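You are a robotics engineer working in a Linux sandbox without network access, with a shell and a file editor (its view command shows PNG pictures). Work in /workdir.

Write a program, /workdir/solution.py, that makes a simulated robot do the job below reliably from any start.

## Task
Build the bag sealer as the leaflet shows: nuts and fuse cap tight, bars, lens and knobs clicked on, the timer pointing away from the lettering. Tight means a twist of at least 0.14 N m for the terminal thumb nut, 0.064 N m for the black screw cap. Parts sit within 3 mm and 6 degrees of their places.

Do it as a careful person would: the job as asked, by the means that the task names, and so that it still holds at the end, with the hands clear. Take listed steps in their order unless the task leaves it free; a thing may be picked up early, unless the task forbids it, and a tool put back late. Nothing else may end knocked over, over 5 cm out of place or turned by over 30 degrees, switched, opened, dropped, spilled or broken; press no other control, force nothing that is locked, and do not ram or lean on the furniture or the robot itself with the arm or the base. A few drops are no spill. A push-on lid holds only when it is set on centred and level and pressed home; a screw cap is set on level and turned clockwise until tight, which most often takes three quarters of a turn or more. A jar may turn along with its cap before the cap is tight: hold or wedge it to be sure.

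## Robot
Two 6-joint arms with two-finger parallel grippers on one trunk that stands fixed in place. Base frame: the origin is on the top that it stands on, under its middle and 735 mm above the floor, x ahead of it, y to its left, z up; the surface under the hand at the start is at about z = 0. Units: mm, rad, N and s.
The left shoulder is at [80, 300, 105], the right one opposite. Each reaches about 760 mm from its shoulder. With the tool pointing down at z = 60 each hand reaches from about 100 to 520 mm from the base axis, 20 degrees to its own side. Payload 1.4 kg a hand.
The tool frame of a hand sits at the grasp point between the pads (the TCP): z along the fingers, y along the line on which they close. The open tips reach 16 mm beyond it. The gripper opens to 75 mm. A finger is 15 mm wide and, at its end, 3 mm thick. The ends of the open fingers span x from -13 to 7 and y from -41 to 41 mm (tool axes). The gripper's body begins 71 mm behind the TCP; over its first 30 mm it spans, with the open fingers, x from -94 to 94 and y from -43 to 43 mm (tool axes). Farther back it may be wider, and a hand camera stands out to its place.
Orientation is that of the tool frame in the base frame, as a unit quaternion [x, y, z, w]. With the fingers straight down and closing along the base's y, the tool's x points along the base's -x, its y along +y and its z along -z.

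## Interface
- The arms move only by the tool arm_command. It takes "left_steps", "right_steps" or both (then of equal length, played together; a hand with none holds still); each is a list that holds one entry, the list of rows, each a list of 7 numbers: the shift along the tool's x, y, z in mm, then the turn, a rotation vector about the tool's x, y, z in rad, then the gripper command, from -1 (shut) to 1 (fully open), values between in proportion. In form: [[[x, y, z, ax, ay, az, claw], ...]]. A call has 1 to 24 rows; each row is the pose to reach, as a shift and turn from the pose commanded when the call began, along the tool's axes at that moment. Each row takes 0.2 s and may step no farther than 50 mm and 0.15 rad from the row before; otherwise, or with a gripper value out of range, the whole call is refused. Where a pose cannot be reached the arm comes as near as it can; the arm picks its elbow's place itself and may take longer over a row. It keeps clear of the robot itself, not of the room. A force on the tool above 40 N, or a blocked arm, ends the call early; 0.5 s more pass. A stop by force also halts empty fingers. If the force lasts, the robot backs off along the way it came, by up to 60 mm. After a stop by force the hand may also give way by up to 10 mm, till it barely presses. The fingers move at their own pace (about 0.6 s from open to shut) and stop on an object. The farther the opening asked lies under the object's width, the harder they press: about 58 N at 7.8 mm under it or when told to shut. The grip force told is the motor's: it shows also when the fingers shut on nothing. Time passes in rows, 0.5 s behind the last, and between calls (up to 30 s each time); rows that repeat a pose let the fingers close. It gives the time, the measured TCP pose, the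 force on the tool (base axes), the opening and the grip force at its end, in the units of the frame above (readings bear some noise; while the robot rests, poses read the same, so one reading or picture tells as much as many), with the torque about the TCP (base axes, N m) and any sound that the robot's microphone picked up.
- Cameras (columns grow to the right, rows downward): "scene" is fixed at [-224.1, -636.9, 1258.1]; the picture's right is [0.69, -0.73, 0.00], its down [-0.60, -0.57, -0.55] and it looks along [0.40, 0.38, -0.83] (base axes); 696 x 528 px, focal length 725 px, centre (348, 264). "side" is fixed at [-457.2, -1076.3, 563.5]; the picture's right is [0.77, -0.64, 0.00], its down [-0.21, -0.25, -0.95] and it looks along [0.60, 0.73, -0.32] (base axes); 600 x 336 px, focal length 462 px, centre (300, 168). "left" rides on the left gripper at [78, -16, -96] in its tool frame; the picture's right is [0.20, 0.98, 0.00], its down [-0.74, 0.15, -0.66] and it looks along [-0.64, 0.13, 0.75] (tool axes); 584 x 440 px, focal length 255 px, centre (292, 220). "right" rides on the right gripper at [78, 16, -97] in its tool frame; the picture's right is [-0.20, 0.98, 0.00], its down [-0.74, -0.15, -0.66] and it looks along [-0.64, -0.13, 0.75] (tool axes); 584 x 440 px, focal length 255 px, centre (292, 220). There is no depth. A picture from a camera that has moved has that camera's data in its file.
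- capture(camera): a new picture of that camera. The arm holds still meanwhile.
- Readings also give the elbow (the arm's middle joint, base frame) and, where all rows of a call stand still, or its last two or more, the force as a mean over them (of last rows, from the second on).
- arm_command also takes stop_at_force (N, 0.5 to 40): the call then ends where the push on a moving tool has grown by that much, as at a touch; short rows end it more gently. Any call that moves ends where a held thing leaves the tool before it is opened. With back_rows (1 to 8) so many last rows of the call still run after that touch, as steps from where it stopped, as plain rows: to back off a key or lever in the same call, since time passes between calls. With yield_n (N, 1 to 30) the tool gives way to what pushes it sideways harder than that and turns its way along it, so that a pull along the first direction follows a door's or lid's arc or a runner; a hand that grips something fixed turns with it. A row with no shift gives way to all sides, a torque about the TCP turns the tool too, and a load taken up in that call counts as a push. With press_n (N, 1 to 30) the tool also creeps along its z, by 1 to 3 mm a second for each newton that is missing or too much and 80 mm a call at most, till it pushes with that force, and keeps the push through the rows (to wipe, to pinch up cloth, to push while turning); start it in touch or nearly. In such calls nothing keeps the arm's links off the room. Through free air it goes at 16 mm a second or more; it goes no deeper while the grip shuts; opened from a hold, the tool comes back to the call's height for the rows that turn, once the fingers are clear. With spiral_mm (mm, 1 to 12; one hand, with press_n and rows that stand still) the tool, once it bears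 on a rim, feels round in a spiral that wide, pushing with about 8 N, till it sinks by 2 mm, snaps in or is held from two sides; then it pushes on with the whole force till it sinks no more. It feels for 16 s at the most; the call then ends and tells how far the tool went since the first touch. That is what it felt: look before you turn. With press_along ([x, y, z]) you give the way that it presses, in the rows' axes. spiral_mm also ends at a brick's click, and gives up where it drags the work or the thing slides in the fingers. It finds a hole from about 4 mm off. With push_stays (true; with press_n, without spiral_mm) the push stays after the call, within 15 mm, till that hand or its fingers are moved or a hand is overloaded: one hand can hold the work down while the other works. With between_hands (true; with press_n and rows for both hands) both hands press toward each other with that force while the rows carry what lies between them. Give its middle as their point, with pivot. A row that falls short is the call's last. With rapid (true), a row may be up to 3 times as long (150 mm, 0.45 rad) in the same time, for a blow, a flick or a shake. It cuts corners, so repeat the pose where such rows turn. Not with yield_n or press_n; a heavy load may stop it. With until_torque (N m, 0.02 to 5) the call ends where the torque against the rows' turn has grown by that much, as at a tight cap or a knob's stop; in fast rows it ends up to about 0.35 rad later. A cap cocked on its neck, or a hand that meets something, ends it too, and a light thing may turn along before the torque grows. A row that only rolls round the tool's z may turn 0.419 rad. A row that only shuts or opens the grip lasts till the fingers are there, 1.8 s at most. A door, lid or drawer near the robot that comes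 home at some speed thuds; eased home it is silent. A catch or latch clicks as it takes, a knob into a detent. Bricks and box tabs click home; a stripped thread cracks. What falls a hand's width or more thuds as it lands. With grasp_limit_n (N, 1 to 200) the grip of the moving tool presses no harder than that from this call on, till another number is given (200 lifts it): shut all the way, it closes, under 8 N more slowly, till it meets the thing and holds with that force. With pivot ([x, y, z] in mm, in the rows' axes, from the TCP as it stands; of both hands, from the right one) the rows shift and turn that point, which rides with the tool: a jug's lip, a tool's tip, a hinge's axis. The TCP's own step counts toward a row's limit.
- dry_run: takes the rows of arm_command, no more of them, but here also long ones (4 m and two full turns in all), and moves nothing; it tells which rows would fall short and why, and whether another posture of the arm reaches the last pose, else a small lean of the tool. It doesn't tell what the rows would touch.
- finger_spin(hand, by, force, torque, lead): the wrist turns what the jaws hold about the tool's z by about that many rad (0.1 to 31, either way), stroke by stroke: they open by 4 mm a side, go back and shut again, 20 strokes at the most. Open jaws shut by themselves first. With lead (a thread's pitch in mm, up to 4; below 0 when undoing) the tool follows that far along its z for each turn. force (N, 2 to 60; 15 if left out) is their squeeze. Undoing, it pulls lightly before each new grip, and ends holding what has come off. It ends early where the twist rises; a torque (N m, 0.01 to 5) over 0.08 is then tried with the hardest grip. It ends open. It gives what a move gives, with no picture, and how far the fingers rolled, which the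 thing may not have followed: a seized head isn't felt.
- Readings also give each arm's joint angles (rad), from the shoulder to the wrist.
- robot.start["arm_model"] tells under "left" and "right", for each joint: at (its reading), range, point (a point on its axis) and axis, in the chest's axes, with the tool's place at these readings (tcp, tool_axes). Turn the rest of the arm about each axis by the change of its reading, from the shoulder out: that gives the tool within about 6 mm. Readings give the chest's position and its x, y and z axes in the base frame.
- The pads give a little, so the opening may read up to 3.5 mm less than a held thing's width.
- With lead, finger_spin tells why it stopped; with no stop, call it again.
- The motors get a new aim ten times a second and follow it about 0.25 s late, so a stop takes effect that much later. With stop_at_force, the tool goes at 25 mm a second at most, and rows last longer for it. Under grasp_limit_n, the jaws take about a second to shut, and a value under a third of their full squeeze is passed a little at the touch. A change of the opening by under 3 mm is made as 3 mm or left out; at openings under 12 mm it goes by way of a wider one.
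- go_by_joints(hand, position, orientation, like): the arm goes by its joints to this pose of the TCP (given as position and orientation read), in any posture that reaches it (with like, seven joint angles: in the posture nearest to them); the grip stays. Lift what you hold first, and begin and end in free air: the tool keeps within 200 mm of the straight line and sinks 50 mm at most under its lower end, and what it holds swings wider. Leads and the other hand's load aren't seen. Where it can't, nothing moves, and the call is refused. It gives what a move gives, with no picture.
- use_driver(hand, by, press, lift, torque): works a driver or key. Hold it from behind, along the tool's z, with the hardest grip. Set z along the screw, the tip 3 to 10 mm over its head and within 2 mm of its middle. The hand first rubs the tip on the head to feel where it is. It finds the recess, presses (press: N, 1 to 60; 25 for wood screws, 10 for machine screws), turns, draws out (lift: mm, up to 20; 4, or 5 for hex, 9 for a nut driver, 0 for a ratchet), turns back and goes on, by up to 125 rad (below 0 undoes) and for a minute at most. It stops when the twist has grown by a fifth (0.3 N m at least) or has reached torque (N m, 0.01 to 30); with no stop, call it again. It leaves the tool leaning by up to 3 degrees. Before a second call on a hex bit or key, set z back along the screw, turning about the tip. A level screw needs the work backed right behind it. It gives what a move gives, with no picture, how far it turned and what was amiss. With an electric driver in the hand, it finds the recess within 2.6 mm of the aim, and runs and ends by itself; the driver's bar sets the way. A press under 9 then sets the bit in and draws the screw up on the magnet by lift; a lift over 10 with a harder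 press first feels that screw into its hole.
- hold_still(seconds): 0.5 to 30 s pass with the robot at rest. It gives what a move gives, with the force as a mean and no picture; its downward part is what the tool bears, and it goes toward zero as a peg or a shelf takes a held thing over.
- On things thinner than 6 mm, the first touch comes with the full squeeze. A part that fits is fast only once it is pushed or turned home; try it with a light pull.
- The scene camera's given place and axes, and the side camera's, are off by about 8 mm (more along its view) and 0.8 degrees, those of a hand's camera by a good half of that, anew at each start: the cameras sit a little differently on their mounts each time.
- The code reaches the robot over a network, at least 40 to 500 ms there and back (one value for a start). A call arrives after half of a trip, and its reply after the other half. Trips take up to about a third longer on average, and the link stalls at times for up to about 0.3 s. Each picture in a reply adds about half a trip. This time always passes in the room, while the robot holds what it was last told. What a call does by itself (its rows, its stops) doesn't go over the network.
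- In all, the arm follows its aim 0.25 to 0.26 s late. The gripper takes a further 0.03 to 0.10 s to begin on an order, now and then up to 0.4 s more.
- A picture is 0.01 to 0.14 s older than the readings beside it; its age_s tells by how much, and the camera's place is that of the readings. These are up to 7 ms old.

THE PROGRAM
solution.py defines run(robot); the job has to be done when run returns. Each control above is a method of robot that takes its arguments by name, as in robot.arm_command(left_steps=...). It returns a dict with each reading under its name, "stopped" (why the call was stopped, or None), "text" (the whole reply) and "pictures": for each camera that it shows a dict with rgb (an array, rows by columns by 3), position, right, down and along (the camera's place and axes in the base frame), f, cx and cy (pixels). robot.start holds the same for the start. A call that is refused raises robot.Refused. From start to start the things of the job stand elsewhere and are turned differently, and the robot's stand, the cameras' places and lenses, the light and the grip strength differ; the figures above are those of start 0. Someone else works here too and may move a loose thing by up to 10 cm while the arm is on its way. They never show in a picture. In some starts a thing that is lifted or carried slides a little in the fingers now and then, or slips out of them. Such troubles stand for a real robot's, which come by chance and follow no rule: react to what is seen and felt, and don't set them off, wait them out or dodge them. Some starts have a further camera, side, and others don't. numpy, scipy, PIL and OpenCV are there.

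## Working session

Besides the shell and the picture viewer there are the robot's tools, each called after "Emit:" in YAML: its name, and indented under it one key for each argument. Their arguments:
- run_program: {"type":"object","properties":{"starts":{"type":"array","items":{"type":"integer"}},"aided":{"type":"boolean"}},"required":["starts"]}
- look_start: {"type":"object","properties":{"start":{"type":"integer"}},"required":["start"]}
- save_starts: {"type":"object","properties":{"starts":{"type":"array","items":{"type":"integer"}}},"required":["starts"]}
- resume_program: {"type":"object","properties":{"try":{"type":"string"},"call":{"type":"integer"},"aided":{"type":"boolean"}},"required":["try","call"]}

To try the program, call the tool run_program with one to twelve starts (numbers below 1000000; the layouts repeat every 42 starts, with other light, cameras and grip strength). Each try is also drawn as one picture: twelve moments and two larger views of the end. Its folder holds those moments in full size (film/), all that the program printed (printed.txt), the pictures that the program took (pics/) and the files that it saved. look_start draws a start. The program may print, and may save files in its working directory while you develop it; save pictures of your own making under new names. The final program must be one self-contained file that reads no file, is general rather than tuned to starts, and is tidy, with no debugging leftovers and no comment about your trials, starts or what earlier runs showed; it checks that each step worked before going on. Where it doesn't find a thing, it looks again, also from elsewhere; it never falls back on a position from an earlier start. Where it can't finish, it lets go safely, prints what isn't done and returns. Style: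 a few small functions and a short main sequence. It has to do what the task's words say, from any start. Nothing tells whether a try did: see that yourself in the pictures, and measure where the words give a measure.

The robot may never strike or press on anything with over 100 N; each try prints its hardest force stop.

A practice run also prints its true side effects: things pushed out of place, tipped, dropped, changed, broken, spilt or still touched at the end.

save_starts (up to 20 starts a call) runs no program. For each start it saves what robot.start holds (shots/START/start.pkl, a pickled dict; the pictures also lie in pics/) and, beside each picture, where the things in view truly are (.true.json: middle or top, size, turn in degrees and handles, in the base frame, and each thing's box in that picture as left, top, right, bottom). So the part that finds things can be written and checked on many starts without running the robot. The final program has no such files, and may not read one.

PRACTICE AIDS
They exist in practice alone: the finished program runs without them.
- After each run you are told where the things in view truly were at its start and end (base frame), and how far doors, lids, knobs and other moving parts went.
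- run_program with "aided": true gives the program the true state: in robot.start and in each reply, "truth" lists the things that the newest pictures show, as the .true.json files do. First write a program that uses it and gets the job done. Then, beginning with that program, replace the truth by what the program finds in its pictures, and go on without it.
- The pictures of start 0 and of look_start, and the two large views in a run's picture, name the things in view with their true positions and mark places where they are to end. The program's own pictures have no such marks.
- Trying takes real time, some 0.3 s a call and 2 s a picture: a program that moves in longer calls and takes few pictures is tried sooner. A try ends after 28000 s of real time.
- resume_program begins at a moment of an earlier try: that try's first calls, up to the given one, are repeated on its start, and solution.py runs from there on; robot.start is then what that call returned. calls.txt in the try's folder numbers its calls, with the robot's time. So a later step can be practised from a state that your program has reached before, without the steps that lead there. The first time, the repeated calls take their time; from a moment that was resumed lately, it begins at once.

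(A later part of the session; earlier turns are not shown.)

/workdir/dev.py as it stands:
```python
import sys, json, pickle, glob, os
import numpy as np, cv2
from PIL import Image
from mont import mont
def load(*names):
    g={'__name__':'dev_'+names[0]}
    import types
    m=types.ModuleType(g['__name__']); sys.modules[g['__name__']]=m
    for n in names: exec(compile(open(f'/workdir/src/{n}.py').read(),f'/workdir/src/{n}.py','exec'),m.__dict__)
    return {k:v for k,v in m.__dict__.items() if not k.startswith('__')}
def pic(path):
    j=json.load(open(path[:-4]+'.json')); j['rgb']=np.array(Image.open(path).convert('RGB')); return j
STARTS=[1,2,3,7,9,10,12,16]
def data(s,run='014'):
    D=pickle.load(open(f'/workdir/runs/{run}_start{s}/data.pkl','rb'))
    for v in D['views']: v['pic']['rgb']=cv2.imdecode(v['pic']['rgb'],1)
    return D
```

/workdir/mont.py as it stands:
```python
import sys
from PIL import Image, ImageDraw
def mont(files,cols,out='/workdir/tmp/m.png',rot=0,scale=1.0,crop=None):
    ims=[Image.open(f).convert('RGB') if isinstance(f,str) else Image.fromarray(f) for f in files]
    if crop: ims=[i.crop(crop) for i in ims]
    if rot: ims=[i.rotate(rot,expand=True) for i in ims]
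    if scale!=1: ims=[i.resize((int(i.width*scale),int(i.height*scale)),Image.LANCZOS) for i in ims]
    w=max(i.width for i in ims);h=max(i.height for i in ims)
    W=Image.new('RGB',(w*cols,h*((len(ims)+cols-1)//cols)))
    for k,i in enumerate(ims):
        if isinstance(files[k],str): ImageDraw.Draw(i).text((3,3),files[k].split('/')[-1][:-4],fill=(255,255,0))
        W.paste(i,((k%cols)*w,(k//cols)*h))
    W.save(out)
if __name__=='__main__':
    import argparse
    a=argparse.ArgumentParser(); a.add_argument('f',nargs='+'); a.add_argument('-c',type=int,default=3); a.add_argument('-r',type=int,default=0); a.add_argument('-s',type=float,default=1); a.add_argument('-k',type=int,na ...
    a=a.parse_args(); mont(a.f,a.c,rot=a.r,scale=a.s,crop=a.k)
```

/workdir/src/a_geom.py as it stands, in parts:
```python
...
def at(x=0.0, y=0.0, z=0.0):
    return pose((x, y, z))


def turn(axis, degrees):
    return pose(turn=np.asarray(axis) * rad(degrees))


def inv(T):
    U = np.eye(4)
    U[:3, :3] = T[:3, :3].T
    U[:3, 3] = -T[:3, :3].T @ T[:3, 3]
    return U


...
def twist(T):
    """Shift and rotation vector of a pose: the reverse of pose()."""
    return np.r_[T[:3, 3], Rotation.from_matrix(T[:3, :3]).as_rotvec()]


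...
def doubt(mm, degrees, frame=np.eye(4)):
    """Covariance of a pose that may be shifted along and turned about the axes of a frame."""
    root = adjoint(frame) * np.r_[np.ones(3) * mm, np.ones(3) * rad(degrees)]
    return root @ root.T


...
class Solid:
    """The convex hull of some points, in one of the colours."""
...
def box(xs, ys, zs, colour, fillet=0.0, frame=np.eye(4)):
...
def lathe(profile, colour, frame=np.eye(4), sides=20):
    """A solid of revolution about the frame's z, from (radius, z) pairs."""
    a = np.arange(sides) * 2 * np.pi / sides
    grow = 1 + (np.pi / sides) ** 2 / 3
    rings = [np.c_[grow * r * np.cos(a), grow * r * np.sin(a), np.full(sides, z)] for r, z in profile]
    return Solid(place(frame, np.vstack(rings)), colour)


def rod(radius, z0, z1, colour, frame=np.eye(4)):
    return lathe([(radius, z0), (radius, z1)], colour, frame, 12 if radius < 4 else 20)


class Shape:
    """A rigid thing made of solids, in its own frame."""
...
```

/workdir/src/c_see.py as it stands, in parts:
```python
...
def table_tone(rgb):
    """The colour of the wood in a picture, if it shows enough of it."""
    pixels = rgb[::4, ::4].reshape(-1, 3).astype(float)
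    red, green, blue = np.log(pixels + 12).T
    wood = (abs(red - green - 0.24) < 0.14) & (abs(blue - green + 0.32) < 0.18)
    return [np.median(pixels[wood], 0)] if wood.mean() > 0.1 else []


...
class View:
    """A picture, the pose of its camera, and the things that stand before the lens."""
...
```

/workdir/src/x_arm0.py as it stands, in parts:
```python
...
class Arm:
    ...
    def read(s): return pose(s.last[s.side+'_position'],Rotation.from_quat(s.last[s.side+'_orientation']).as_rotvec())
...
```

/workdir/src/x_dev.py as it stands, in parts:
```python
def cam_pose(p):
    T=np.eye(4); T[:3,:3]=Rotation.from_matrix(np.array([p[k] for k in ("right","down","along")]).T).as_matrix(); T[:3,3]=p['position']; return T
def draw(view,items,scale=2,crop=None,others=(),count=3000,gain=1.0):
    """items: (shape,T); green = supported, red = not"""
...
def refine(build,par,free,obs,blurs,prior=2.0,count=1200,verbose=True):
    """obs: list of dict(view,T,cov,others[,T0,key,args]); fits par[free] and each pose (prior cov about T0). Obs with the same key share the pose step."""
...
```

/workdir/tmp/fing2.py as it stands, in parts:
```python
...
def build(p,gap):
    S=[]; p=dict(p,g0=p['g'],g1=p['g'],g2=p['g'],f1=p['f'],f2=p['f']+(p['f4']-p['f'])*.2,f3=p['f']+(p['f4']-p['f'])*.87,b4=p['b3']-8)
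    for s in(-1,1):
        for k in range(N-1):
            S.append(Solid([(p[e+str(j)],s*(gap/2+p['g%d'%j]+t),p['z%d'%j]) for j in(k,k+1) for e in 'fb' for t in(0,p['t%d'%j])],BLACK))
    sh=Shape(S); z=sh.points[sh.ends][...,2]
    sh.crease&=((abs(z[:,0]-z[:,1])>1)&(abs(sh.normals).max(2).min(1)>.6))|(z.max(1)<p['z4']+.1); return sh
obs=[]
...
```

View /workdir/tmp/m.png

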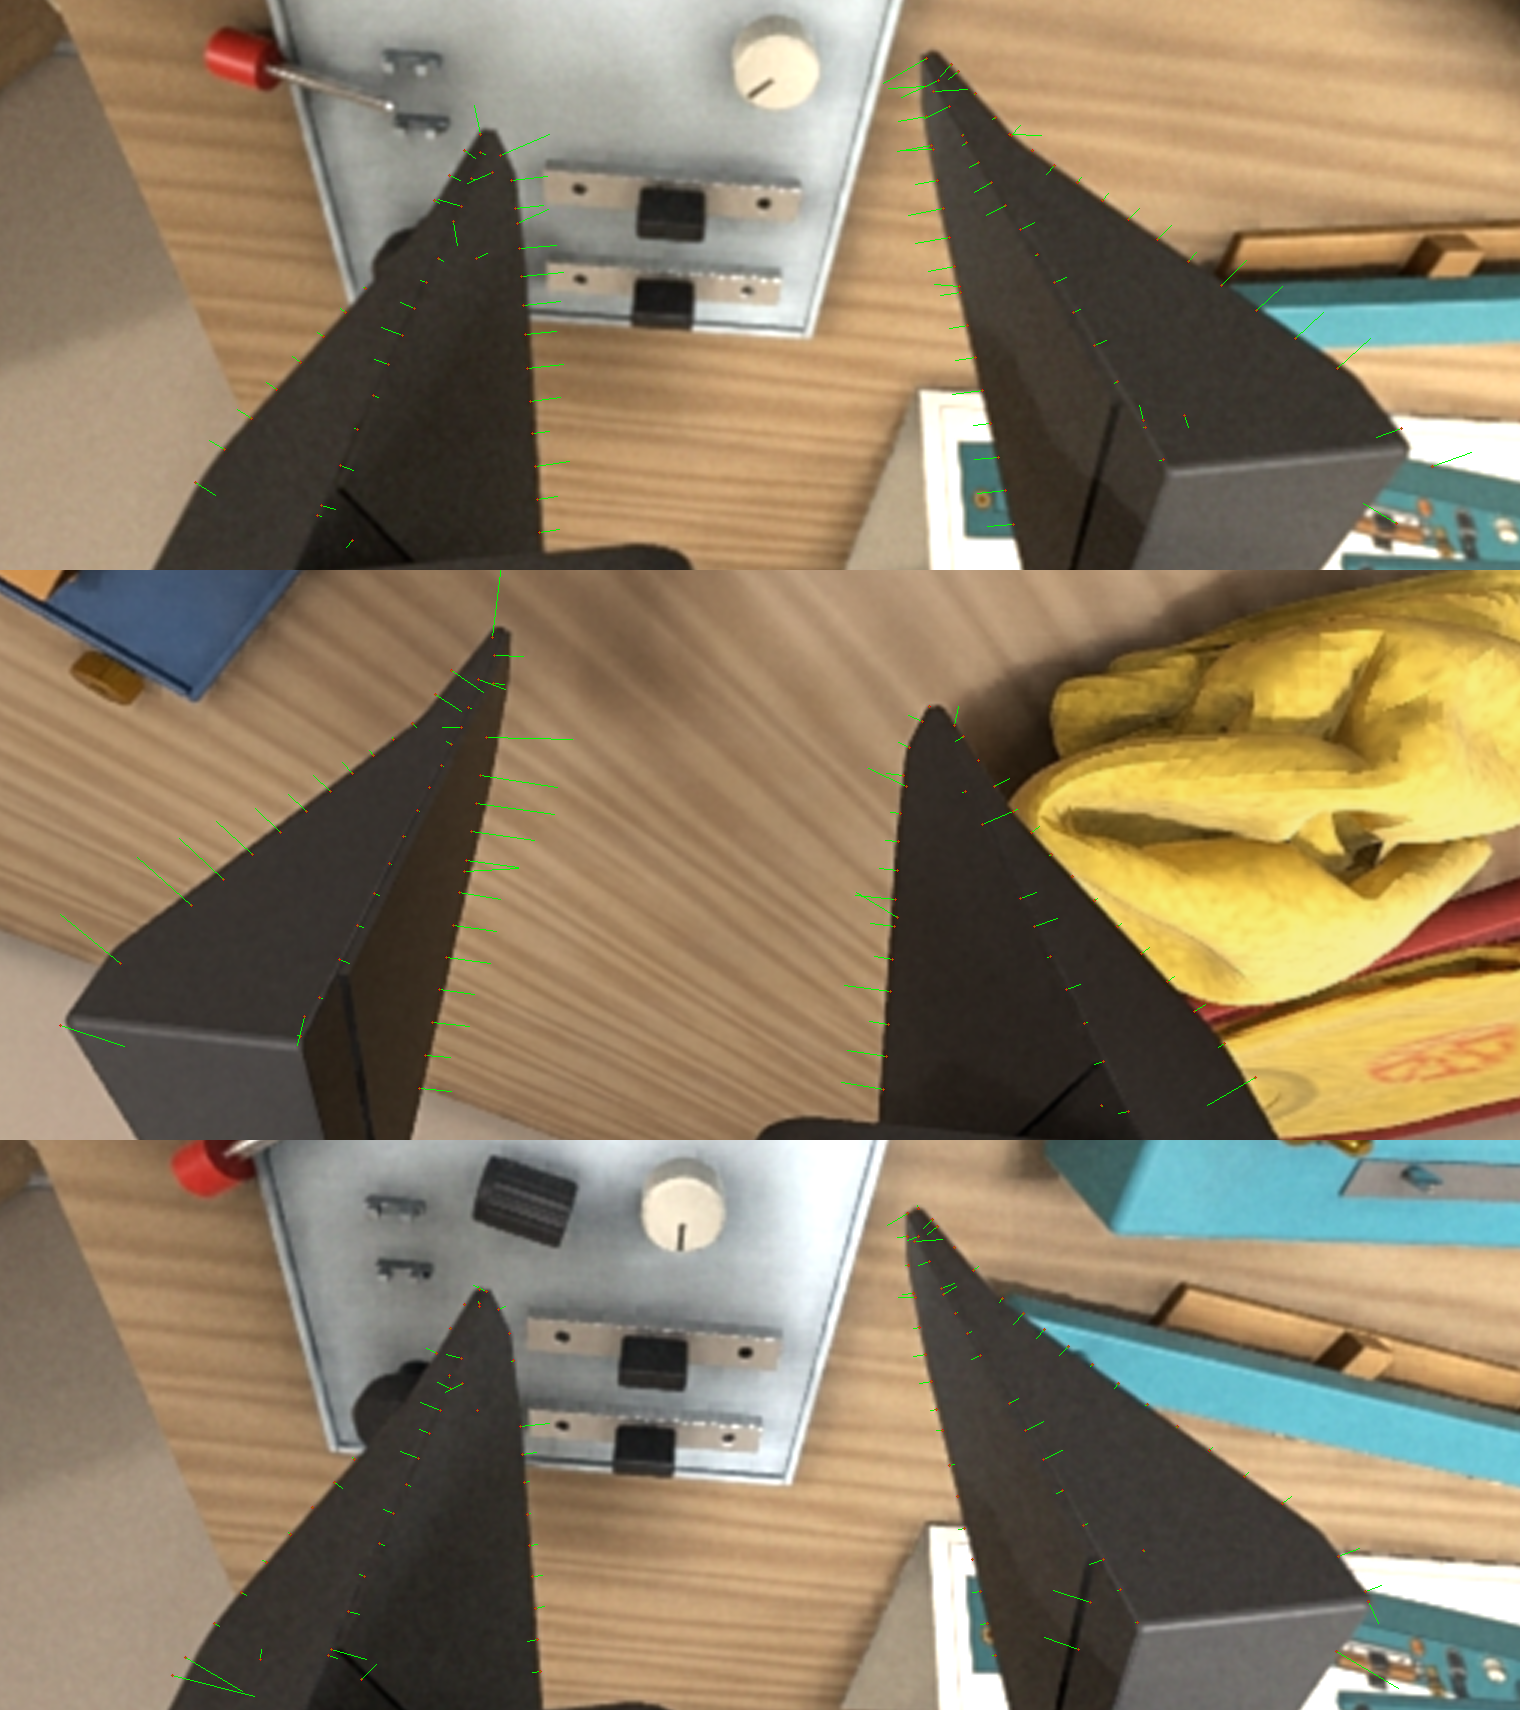

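```bash
cd /workdir; cat > tmp/fing4.py <<'E'
exec(open('/workdir/tmp/fing2.py').read().split('for it in range(3)')[0])
par,Ts=pickle.load(open('tmp/fing2.pkl','rb'))
par.update(z3=-54.3,t3=19.8,z4=-62,t4=19.5)
for g in range(10):
    G=obs[5*g:5*g+5]; out=[]
    for f in (225,235,245,255,265,275,285):
        for o in G: o['view'].f=f; o['T']=Ts[5*g][1]; o['T0']=np.eye(4); o['cov']=doubt((4,4,15),1,o['view'].T)
        refine(build,par,[],G,[6,4,3,2,2,1.5,1,1],count=400,verbose=False)
        C=inv(o['view'].T)@inv(o['T'])@o['view'].T
        out.append('%d:%.2f/%.2f(%.0f)'%(f,*np.mean([o['stat'] for o in G],0),C[2,3]))
    print(Ts[5*g][0],' '.join(out))
E
python tmp/fing4.py
```

```text
(1, 'left') 225:0.57/0.69(24) 235:0.57/0.67(20) 245:0.57/0.66(15) 255:0.56/0.66(11) 265:0.54/0.71(7) 275:0.53/0.75(3) 285:0.50/0.79(-1)
(1, 'right') 225:0.48/0.83(13) 235:0.51/0.71(10) 245:0.49/0.74(8) 255:0.46/0.86(6) 265:0.40/0.90(5) 275:0.37/0.98(4) 285:0.36/0.92(2)
(2, 'left') 225:0.48/0.80(11) 235:0.53/0.67(9) 245:0.51/0.68(7) 255:0.47/0.78(8) 265:0.45/0.79(6) 275:0.44/0.78(3) 285:0.43/0.78(0)
(2, 'right') 225:0.49/0.81(16) 235:0.58/0.72(15) 245:0.60/0.60(11) 255:0.60/0.59(7) 265:0.60/0.67(4) 275:0.57/0.71(0) 285:0.54/0.69(-2)
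(3, 'left') 225:0.38/0.87(22) 235:0.45/0.85(21) 245:0.46/0.78(17) 255:0.46/0.76(13) 265:0.44/0.81(9) 275:0.42/0.85(5) 285:0.39/0.89(2)
(3, 'right') 225:0.47/0.78(17) 235:0.51/0.76(14) 245:0.54/0.63(12) 255:0.54/0.69(9) 265:0.50/0.74(6) 275:0.47/0.77(5) 285:0.43/0.79(4)
(9, 'left') 225:0.49/0.78(12) 235:0.53/0.74(9) 245:0.55/0.64(5) 255:0.55/0.63(2) 265:0.54/0.72(-1) 275:0.52/0.73(-4) 285:0.49/0.76(-6)
(9, 'right') 225:0.49/0.80(8) 235:0.53/0.78(5) 245:0.55/0.65(2) 255:0.55/0.68(-1) 265:0.51/0.78(-3) 275:0.47/0.79(-5) 285:0.43/0.83(-7)
(12, 'left') 225:0.46/0.88(11) 235:0.50/0.74(10) 245:0.48/0.80(9) 255:0.45/0.90(10) 265:0.42/0.90(7) 275:0.41/0.90(4) 285:0.39/0.94(1)
(12, 'right') 225:0.39/1.01(16) 235:0.46/0.79(15) 245:0.46/0.75(11) 255:0.45/0.88(8) 265:0.35/1.03(8) 275:0.33/1.06(7) 285:0.32/1.08(5)
```

```bash
cd /workdir; cat > tmp/fing5.py <<'E'
exec(open('/workdir/tmp/fing2.py').read().split('for it in range(3)')[0])
par,Ts=pickle.load(open('tmp/fing2.pkl','rb'))
par.update(z3=-54.3,t3=19.8,z4=-62,t4=19.5)
def b2(p,gap,k): return build(p,gap+p['d%d'%k])
for g in range(10):
    G=obs[5*g:5*g+5]; p=dict(par,**{'d%d'%k:0 for k in range(5)})
    for k,o in enumerate(G): o['T']=Ts[5*g][1]; o['T0']=np.eye(4); o['cov']=doubt((4,4,15),1,o['view'].T); o['args']=o['args']+(k,)
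    refine(b2,p,['d%d'%k for k in range(5)],G,[6,4,3,3,2,2,2,1.5,1,1],count=400,verbose=False,prior=10)
    C=inv(o['view'].T)@inv(o['T'])@o['view'].T
    print(Ts[5*g][0],np.round([p['d%d'%k] for k in range(5)],1),np.mean([o['stat'] for o in G],0).round(2),twist(C)[:3].round(1),np.degrees(twist(C)[3:]).round(1))
E
python tmp/fing5.py
```

```text
(1, 'left') [-0.6 -0.1  0.2  0.3 -1.3] [0.6 0.5] [-1.8 -5.4 11.2] [ 0.6 -0.9  0.1]
(1, 'right') [-7.5 -4.2 -1.9 -0.9 -1.3] [0.56 0.55] [-2.6  3.8 14.2] [ 0.6  0.4 -0.2]
(2, 'left') [-8.1 -4.7 -2.1 -0.5 -1.2] [0.6  0.48] [-3.3  0.6 14.4] [ 0.4 -0.5 -0.1]
(2, 'right') [-0.8 -0.4  0.1  0.3 -1.3] [0.63 0.48] [ 0.9 -1.   7.8] [ 0.4 -0.2  0.5]
(3, 'left') [-0.2  0.   0.2  0.5 -1.6] [0.49 0.58] [-0.5 -3.7 12.9] [ 0.4  0.1 -0.2]
(3, 'right') [-2.6 -1.3 -0.5 -0.1 -1.6] [0.56 0.5 ] [ 2.   3.9 11. ] [-0.1  0.7 -0.2]
(9, 'left') [-1.1 -0.2  0.1  0.5 -1.2] [0.58 0.47] [-1.6 -1.8  2.8] [ 0.1 -0.2 -0. ]
(9, 'right') [-1.8 -0.9 -0.3  0.4 -1.5] [0.57 0.49] [-1.4  0.8  0.5] [0.2 0.2 0.8]
(12, 'left') [-8.3 -4.8 -2.  -0.5 -1.3] [0.58 0.53] [-0.4  0.  15.5] [ 1.  -0.4  0.3]
(12, 'right') [-7.1 -4.2 -1.8 -0.4 -1.4] [0.52 0.65] [ 3.3  3.8 17.6] [ 1.   0.1 -0.4]
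```

```bash
cd /workdir; ls runs/015_start1/pics | head -20 | tr '\n' ' '; python - <<'E'
import sys; sys.path.insert(0,'/workdir')
from dev import *
ims=[]
for s,side,i in ((1,'right',5),(2,'left',0),(9,'right',5)):
    a=pickle.load(open(f'/workdir/shots/{s}/start.pkl','rb'))['pictures'][side]['rgb']; b=data(s,'015')['views'][i]['pic']['rgb']
    c=[v for v in data(s)['views'] if v['side']==side][3]['pic']['rgb']
    ims.append(np.clip(np.dstack([a[...,1],b[...,1],c[...,1]])*1.8,0,255).astype(np.uint8)[140:])
for s,side,i in ((1,'right',5),(2,'left',0),(9,'right',5)): ims.append(data(s,'015')['views'][i]['pic']['rgb'][140:])
mont(ims,3)
E
```

```text
000_left.json 000_left.png 000_right.json 000_right.png 000_scene.json 000_scene.png 000_side.json 000_side.png 003_left.json 003_left.png 006_left.json 006_left.png 008_left.json 008_left.png 010_left.json 010_left.png 013_left.json 013_left.png 016_right.json 016_right.png 
```

View /workdir/tmp/m.png

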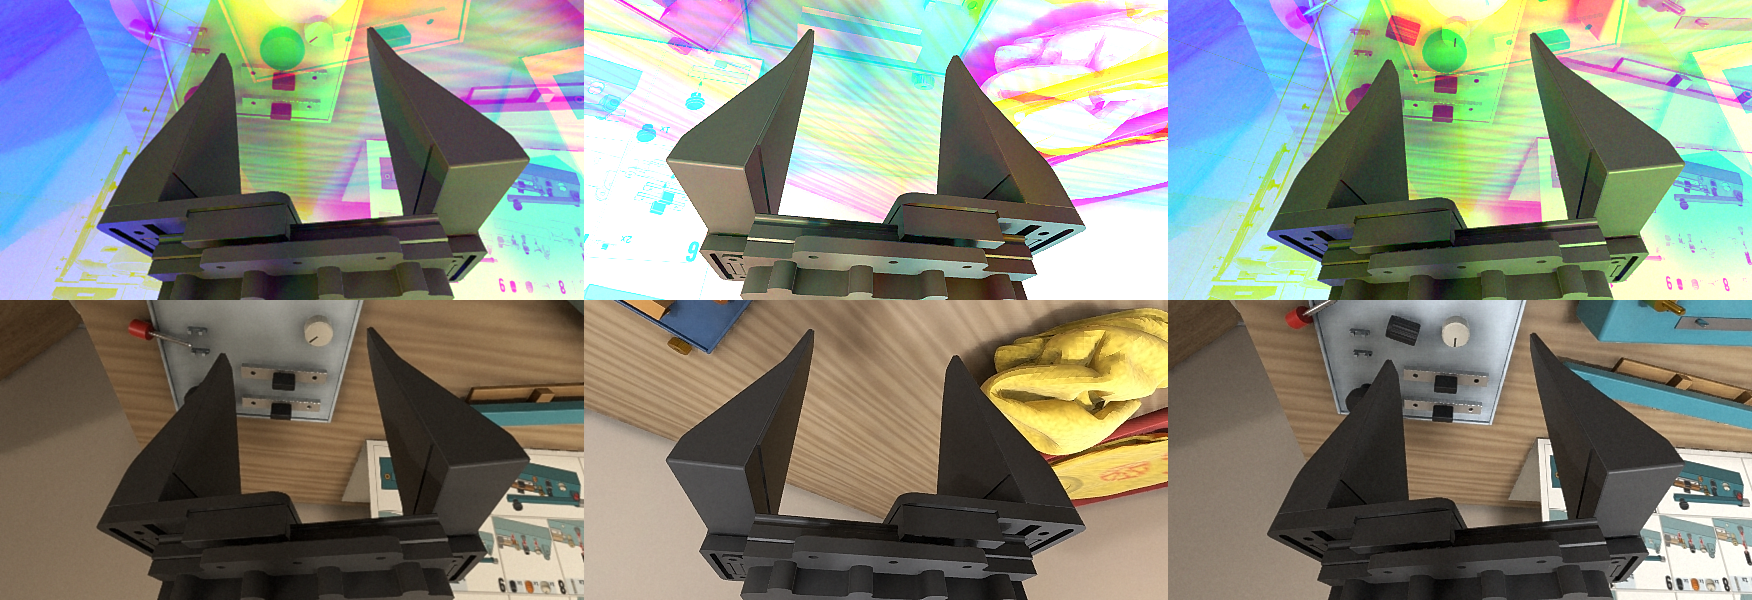

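```bash
cd /workdir; cat > tmp/bodyfit2.py <<'E'
import sys; sys.path.insert(0,'/workdir')
from dev import *
globals().update(load('a_geom','b_kin','c_see','x_dev'))
par=dict(fil=3.6,top=60,cy=12,cx=68.5,px=50,py0=16.1,py1=26.3,pz=1.6,gx=36,gy=18.7,gr=2.3,gr2=1.4,gz1=9,gz=11.6,sx0=55.5,sx1=65.4,sx2=68,sy0=7.6,sy1=10.3,sz=6.7,
 tx=82,tr=6.9,tz=16,ur=2.5,ur2=1.6,uz1=32.4,uz=33.8,spx=-47.1,spr=4.75,spr2=3.6,spz1=14.9,spz=17.8,fx=-38.9,fy=-36.7,fr=10.9,fz=3,nr=6.85,nz=19.5,br=4.05,
 lx=13,ly=-40,lr=4.2,lz=6,lz2=9.5,lr2=2.5,mx=-97.4,my=-33.3,mr=6,mz=2,mr2=2.85,mr3=1.8,mz1=11.4,mz2=13,k0=16.4,k1=21.1,kw=.9,kw0=1.3,
 hx=-150,hz=91,hw=14,hy0=13.6,hy1=19.5,hr=4,wx0=-135,wx1=-132,wz=92,L=175,W=55)
def build(p):
    globals().update({k+'_':v for k,v in p.items()})
    S=[box((-L_,L_),(-W_,W_),(0,top_),TEAL,fil_)]
    F=at(cx_,cy_,top_)
    for s in (-1,1):
        S.append(box((-px_,px_),(s*py0_,s*py1_),(0,pz_),STEEL,frame=F))
        S.append(box((s*sx1_,s*sx2_),(-sy1_,sy1_),(0,sz_),STEEL,frame=F))
        S.append(rod(tr_,0,tz_,BRASS,F@at(s*tx_)))
        S.append(lathe([(ur_,tz_),(ur_,uz1_),(ur2_,uz_)],BRASS,F@at(s*tx_),12))
        for t in (-1,1):
            S.append(lathe([(gr_,pz_),(gr_,gz1_),(gr2_,gz_)],STEEL,F@at(s*gx_,t*gy_),12))
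            S.append(box((s*sx0_,s*sx1_),(t*sy0_,t*sy1_),(0,sz_),STEEL,frame=F))
        a=np.linspace(0,np.pi,11); prof=np.r_[np.c_[hx_+hw_*np.cos(a),hz_+hw_*np.sin(a)],[[hx_-hw_,top_],[hx_+hw_,top_]]]
        S.append(Solid([(x,cy_+s*y,z) for x,z in prof for y in (hy0_,hy1_)],TEAL))
    S.append(box((wx0_,wx1_),(cy_-hy0_,cy_+hy0_),(top_,wz_),TEAL))
    S.append(lathe([(spr_,0),(spr_,spz1_),(spr2_,spz_)],STEEL,at(spx_,cy_,top_)))
    G=at(fx_,fy_,top_); S+=[rod(fr_,0,fz_,BLACK,G),rod(nr_,fz_,nz_,BLACK,G)]
    S.append(lathe([(lr_,0),(lr_,lz_),(lr2_,lz2_)],CREAM,at(lx_,ly_,top_)))
    G=at(mx_,my_,top_); S+=[rod(mr_,0,mz_,STEEL,G),lathe([(mr2_,mz_),(mr2_,mz1_),(mr3_,mz2_)],STEEL,G,12)]
    for k in range(8):
        w=kw0_ if k==0 else kw_
        S.append(box((k0_,k1_),(-w,w),(0,.3),WHITE,frame=G@turn(Z,90-k*270/7)))
    return Shape(S)
FP,FT=pickle.load(open('/workdir/tmp/fing2.pkl','rb')); FT=dict(FT)
def fingers(gap):
    L=[(16,5,-6,0,2.4),(9.4,5.7,-12,0,3.5),(-7,5.7,-24.5,0,5.4),(-55,6,-71,4,20),(-66,6,-78,4.6,20)]
    return Shape([Solid([(x,s*(gap/2+g+y),z) for z,f,b,g,t in L[k:k+2] for x in(f+1,b-1) for y in(-.7,t+.7)],BLACK) for s in(-1,1) for k in range(4)])
FING=fingers(75)
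def views_of(s):
    D=data(s); V=[]
    for side in('left','right'):
        gain=TABLE/np.median(sum([table_tone(v['pic']['rgb']) for v in D['views'] if v['side']==side],[]),0)
        for i,v in enumerate(D['views']):
            if v['side']!=side: continue
            T=cam_pose(v['pic']); w=View(v['pic'],gain,T,[(FING,inv(inv(v['read'])@T)@FT[(s,side)])]); w.rec=v; w.side=side; w.i=i; V.append(w)
    b=[t for t in D['truth'] if t['name']=='sealer body'][0]
    return V,at(*b['centre'][:2])@turn(Z,b['yaw']),D
if __name__=='__main__':
    import time
    V,B,D=views_of(1); sh=build(par); ims=[]
    for v in V:
        if v.rec['tag']!='body': continue
        t=time.time(); F=fit(sh,B,doubt(8,3,inv(B)@v.rec['read']),[v]); dt=time.time()-t
        out=[]
        for f in (235,245,255,265,275):
            v.f=f; G=fit(sh,F.T,doubt(3,.5,inv(B)@v.T),[v]); out.append(G.support)
        v.f=254.9
        print(v.side,v.i,'%.2f %d %.2fs'%(F.support,F.points,dt),np.round(out,2))
        ims.append(draw(v,[(sh,F.T)],2,(0,0,584,250)))
    mont(ims[1::3][:6],2,scale=.8)
E
python tmp/bodyfit2.py
```

```text
left 30 0.58 154 0.04s [0.52 0.55 0.57 0.57 0.55]
left 31 0.60 161 0.04s [0.58 0.6  0.59 0.59 0.56]
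left 32 0.63 249 0.06s [0.6  0.62 0.62 0.62 0.6 ]
left 33 0.63 372 0.08s [0.56 0.62 0.62 0.64 0.62]
left 34 0.60 408 0.09s [0.59 0.61 0.6  0.57 0.54]
left 35 0.40 314 0.06s [0.64 0.65 0.51 0.42 0.35]
left 36 0.66 406 0.09s [0.58 0.62 0.66 0.65 0.62]
left 37 0.70 294 0.06s [0.66 0.69 0.71 0.69 0.65]
left 38 0.51 344 0.07s [0.51 0.51 0.5  0.49 0.48]
left 39 0.43 152 0.04s [0.67 0.69 0.52 0.44 0.43]
right 57 0.59 268 0.06s [0.36 0.57 0.59 0.52 0.44]
right 58 0.60 222 0.05s [0.53 0.59 0.6  0.56 0.53]
right 59 0.42 434 0.09s [0.46 0.43 0.43 0.44 0.43]
right 60 0.70 289 0.05s [0.62 0.69 0.69 0.69 0.65]
right 61 0.72 293 0.06s [0.67 0.69 0.72 0.71 0.7 ]
right 62 0.55 377 0.09s [0.52 0.54 0.54 0.54 0.53]
right 63 0.66 300 0.05s [0.67 0.67 0.67 0.65 0.62]
right 64 0.66 298 0.05s [0.61 0.64 0.66 0.65 0.64]
```

View /workdir/tmp/m.png

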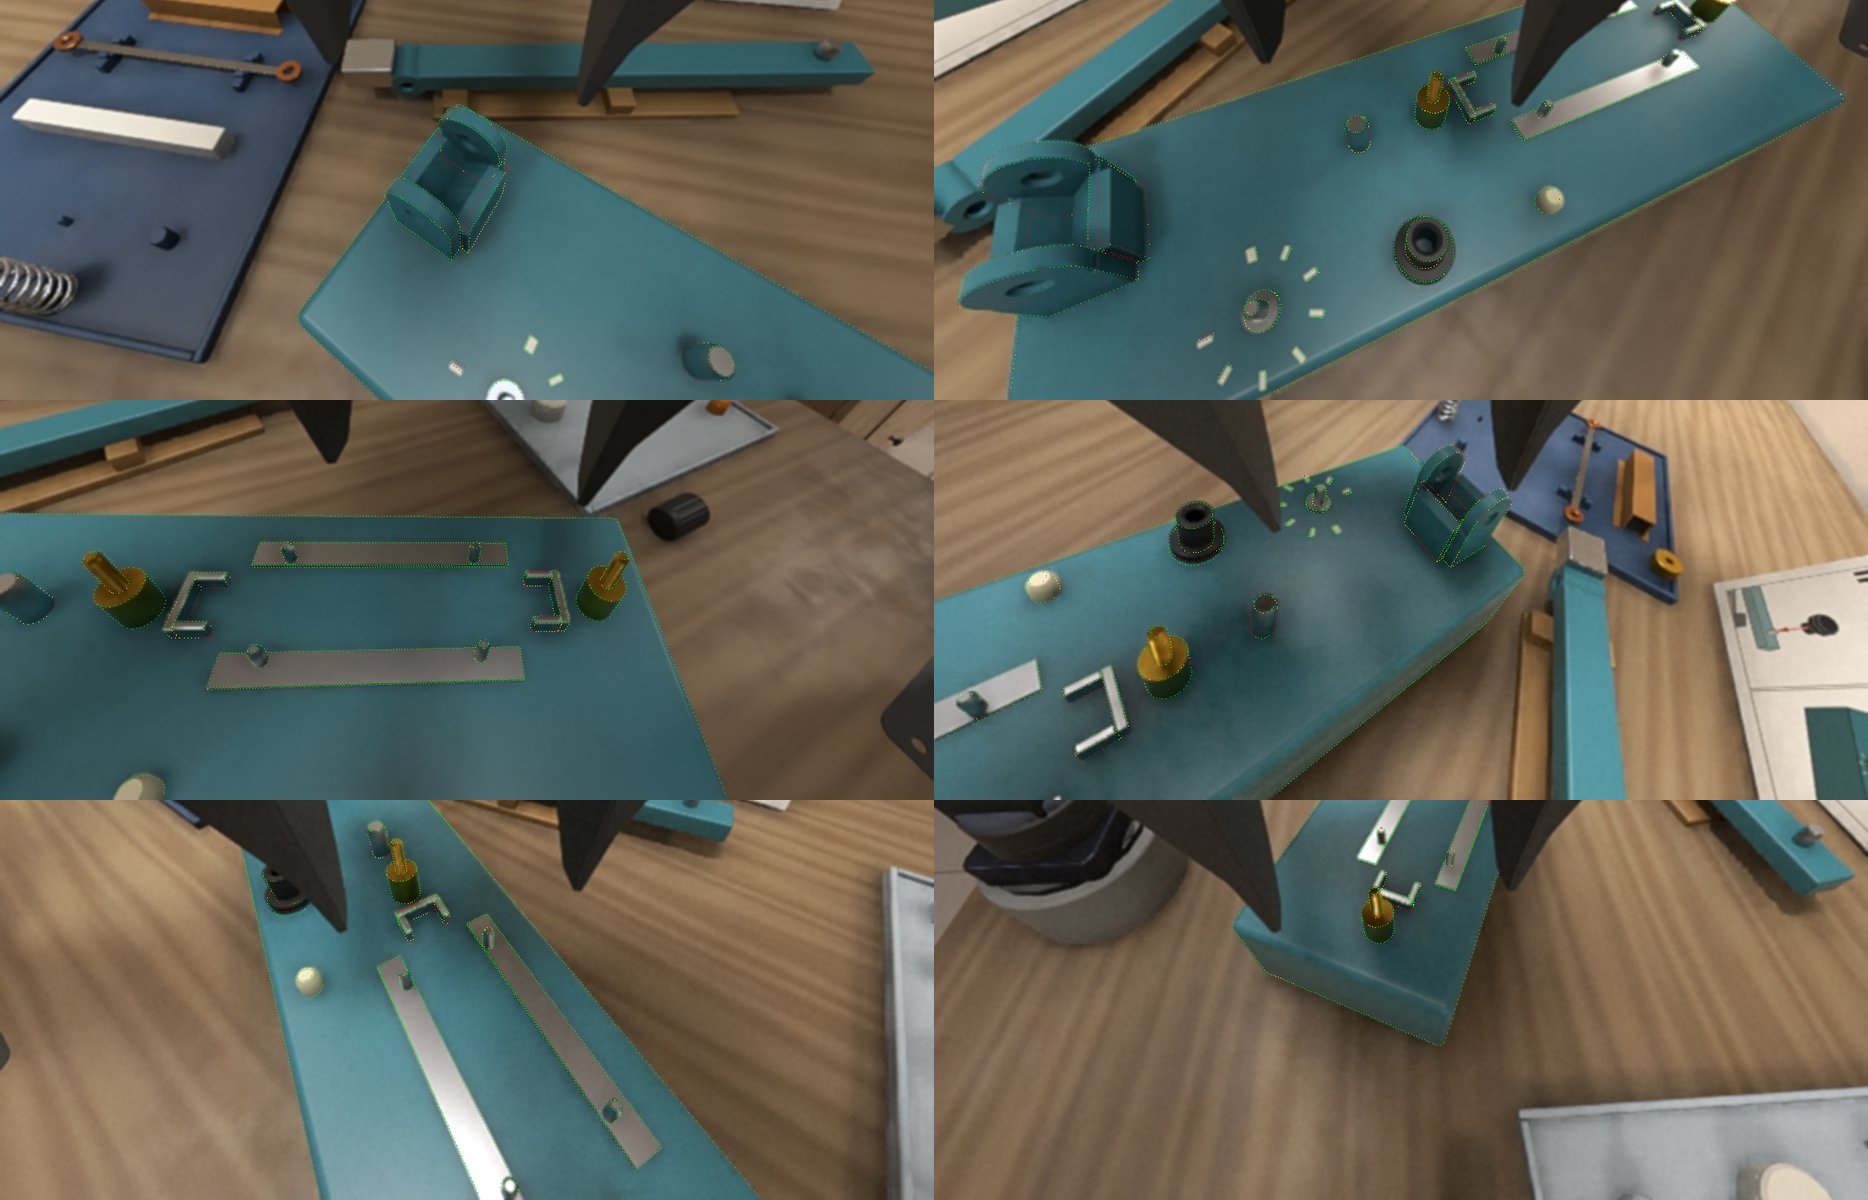

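```bash
cd /workdir; cat > tmp/fing6.py <<'E'
import sys; sys.path.insert(0,'/workdir')
from dev import *
ims=[]
for s in (1,9,12):
    A=np.array([v['pic']['rgb'] for v in data(s)['views'] if v['side']=='right']); m=np.median(A,0)
    im=cv2.resize(np.clip(m*2,0,255).astype(np.uint8),None,fx=3,fy=3,interpolation=cv2.INTER_CUBIC)
    for x in range(0,584,20): cv2.putText(im,str(x),(x*3,150*3+12),0,.4,(255,0,0)); im[::6,x*3]=(255,0,0)
    for y in range(0,440,20): cv2.putText(im,str(y),(190,y*3),0,.4,(255,0,0)); im[y*3,::6]=(255,0,0)
    ims.append(im[450:1100,180:1700])
mont(ims[:2],1)
E
python tmp/fing6.py
```

```text
(no output)
```

View /workdir/tmp/m.png

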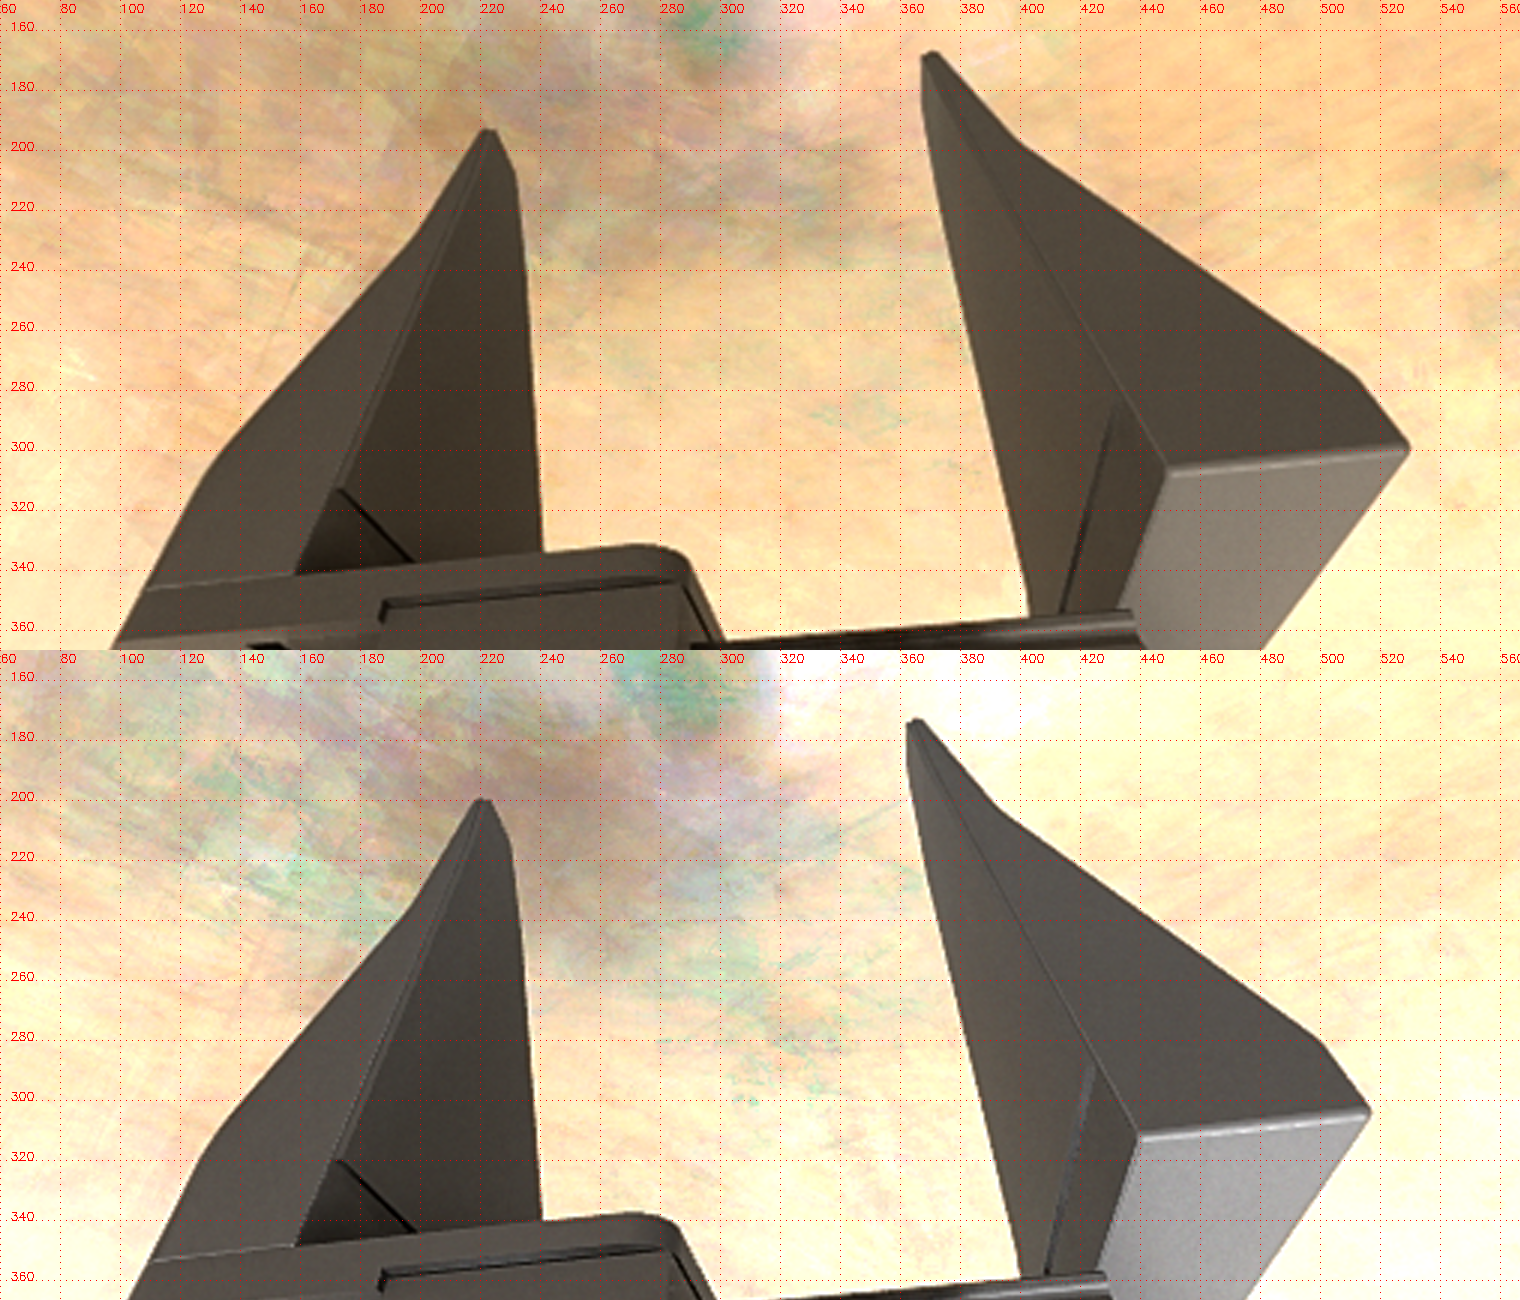

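```bash
cd /workdir; cat > tmp/fing7.py <<'E'
exec(open('/workdir/tmp/fing2.py').read().split('for it in range(3)')[0])
par,Ts=pickle.load(open('tmp/fing2.pkl','rb'))
par.update(z3=-54.3,t3=19.8,z4=-62,t4=19.5); sh=build(par,75); ims=[]
for i in (5,35,0):
    v=obs[i]['view']; print(twist(v.T).round(2), v.f, v.centre, v.rgb.shape)
    for T in (np.eye(4),Ts[i][1]):
        F=fit(sh,T,doubt((4,4,8),1,v.T),[v]); C=inv(v.T)@inv(F.T)@v.T
        print(i,F.support,twist(C)[:3].round(1),np.degrees(twist(C)[3:]).round(1))
    ims.append(draw(v,[(sh,F.T)],3,(60,150,560,345),gain=1.4))
mont(ims,1)
E
python tmp/fing7.py
```

```text
[ 79.04  16.58 -95.49  -0.51  -0.63   1.69] 254.9 [291.5 219.5] (440, 584, 3)
5 0.5038723992748358 [-2.1  4.3  1.5] [-0.1  0.1  0.1]
5 0.4773841778982728 [-2.6  4.7  1.2] [ 0.1  0.3 -0. ]
[ 77.51  16.96 -95.2   -0.52  -0.64   1.69] 254.9 [291.5 219.5] (440, 584, 3)
35 0.5189505266259583 [-1.5  1.5 -2.8] [0.4 0.2 0.7]
35 0.5193325396759465 [-1.6  1.5 -2.7] [0.4 0.3 0.7]
[ 78.32 -15.88 -96.9   -0.6   -0.49   1.3 ] 254.9 [291.5 219.5] (440, 584, 3)
0 0.5134224806077564 [-1.9 -5.4 10. ] [ 0.4 -0.9  0.1]
0 0.5160418067535456 [-1.7 -5.5 10. ] [ 0.4 -1.   0.1]
```

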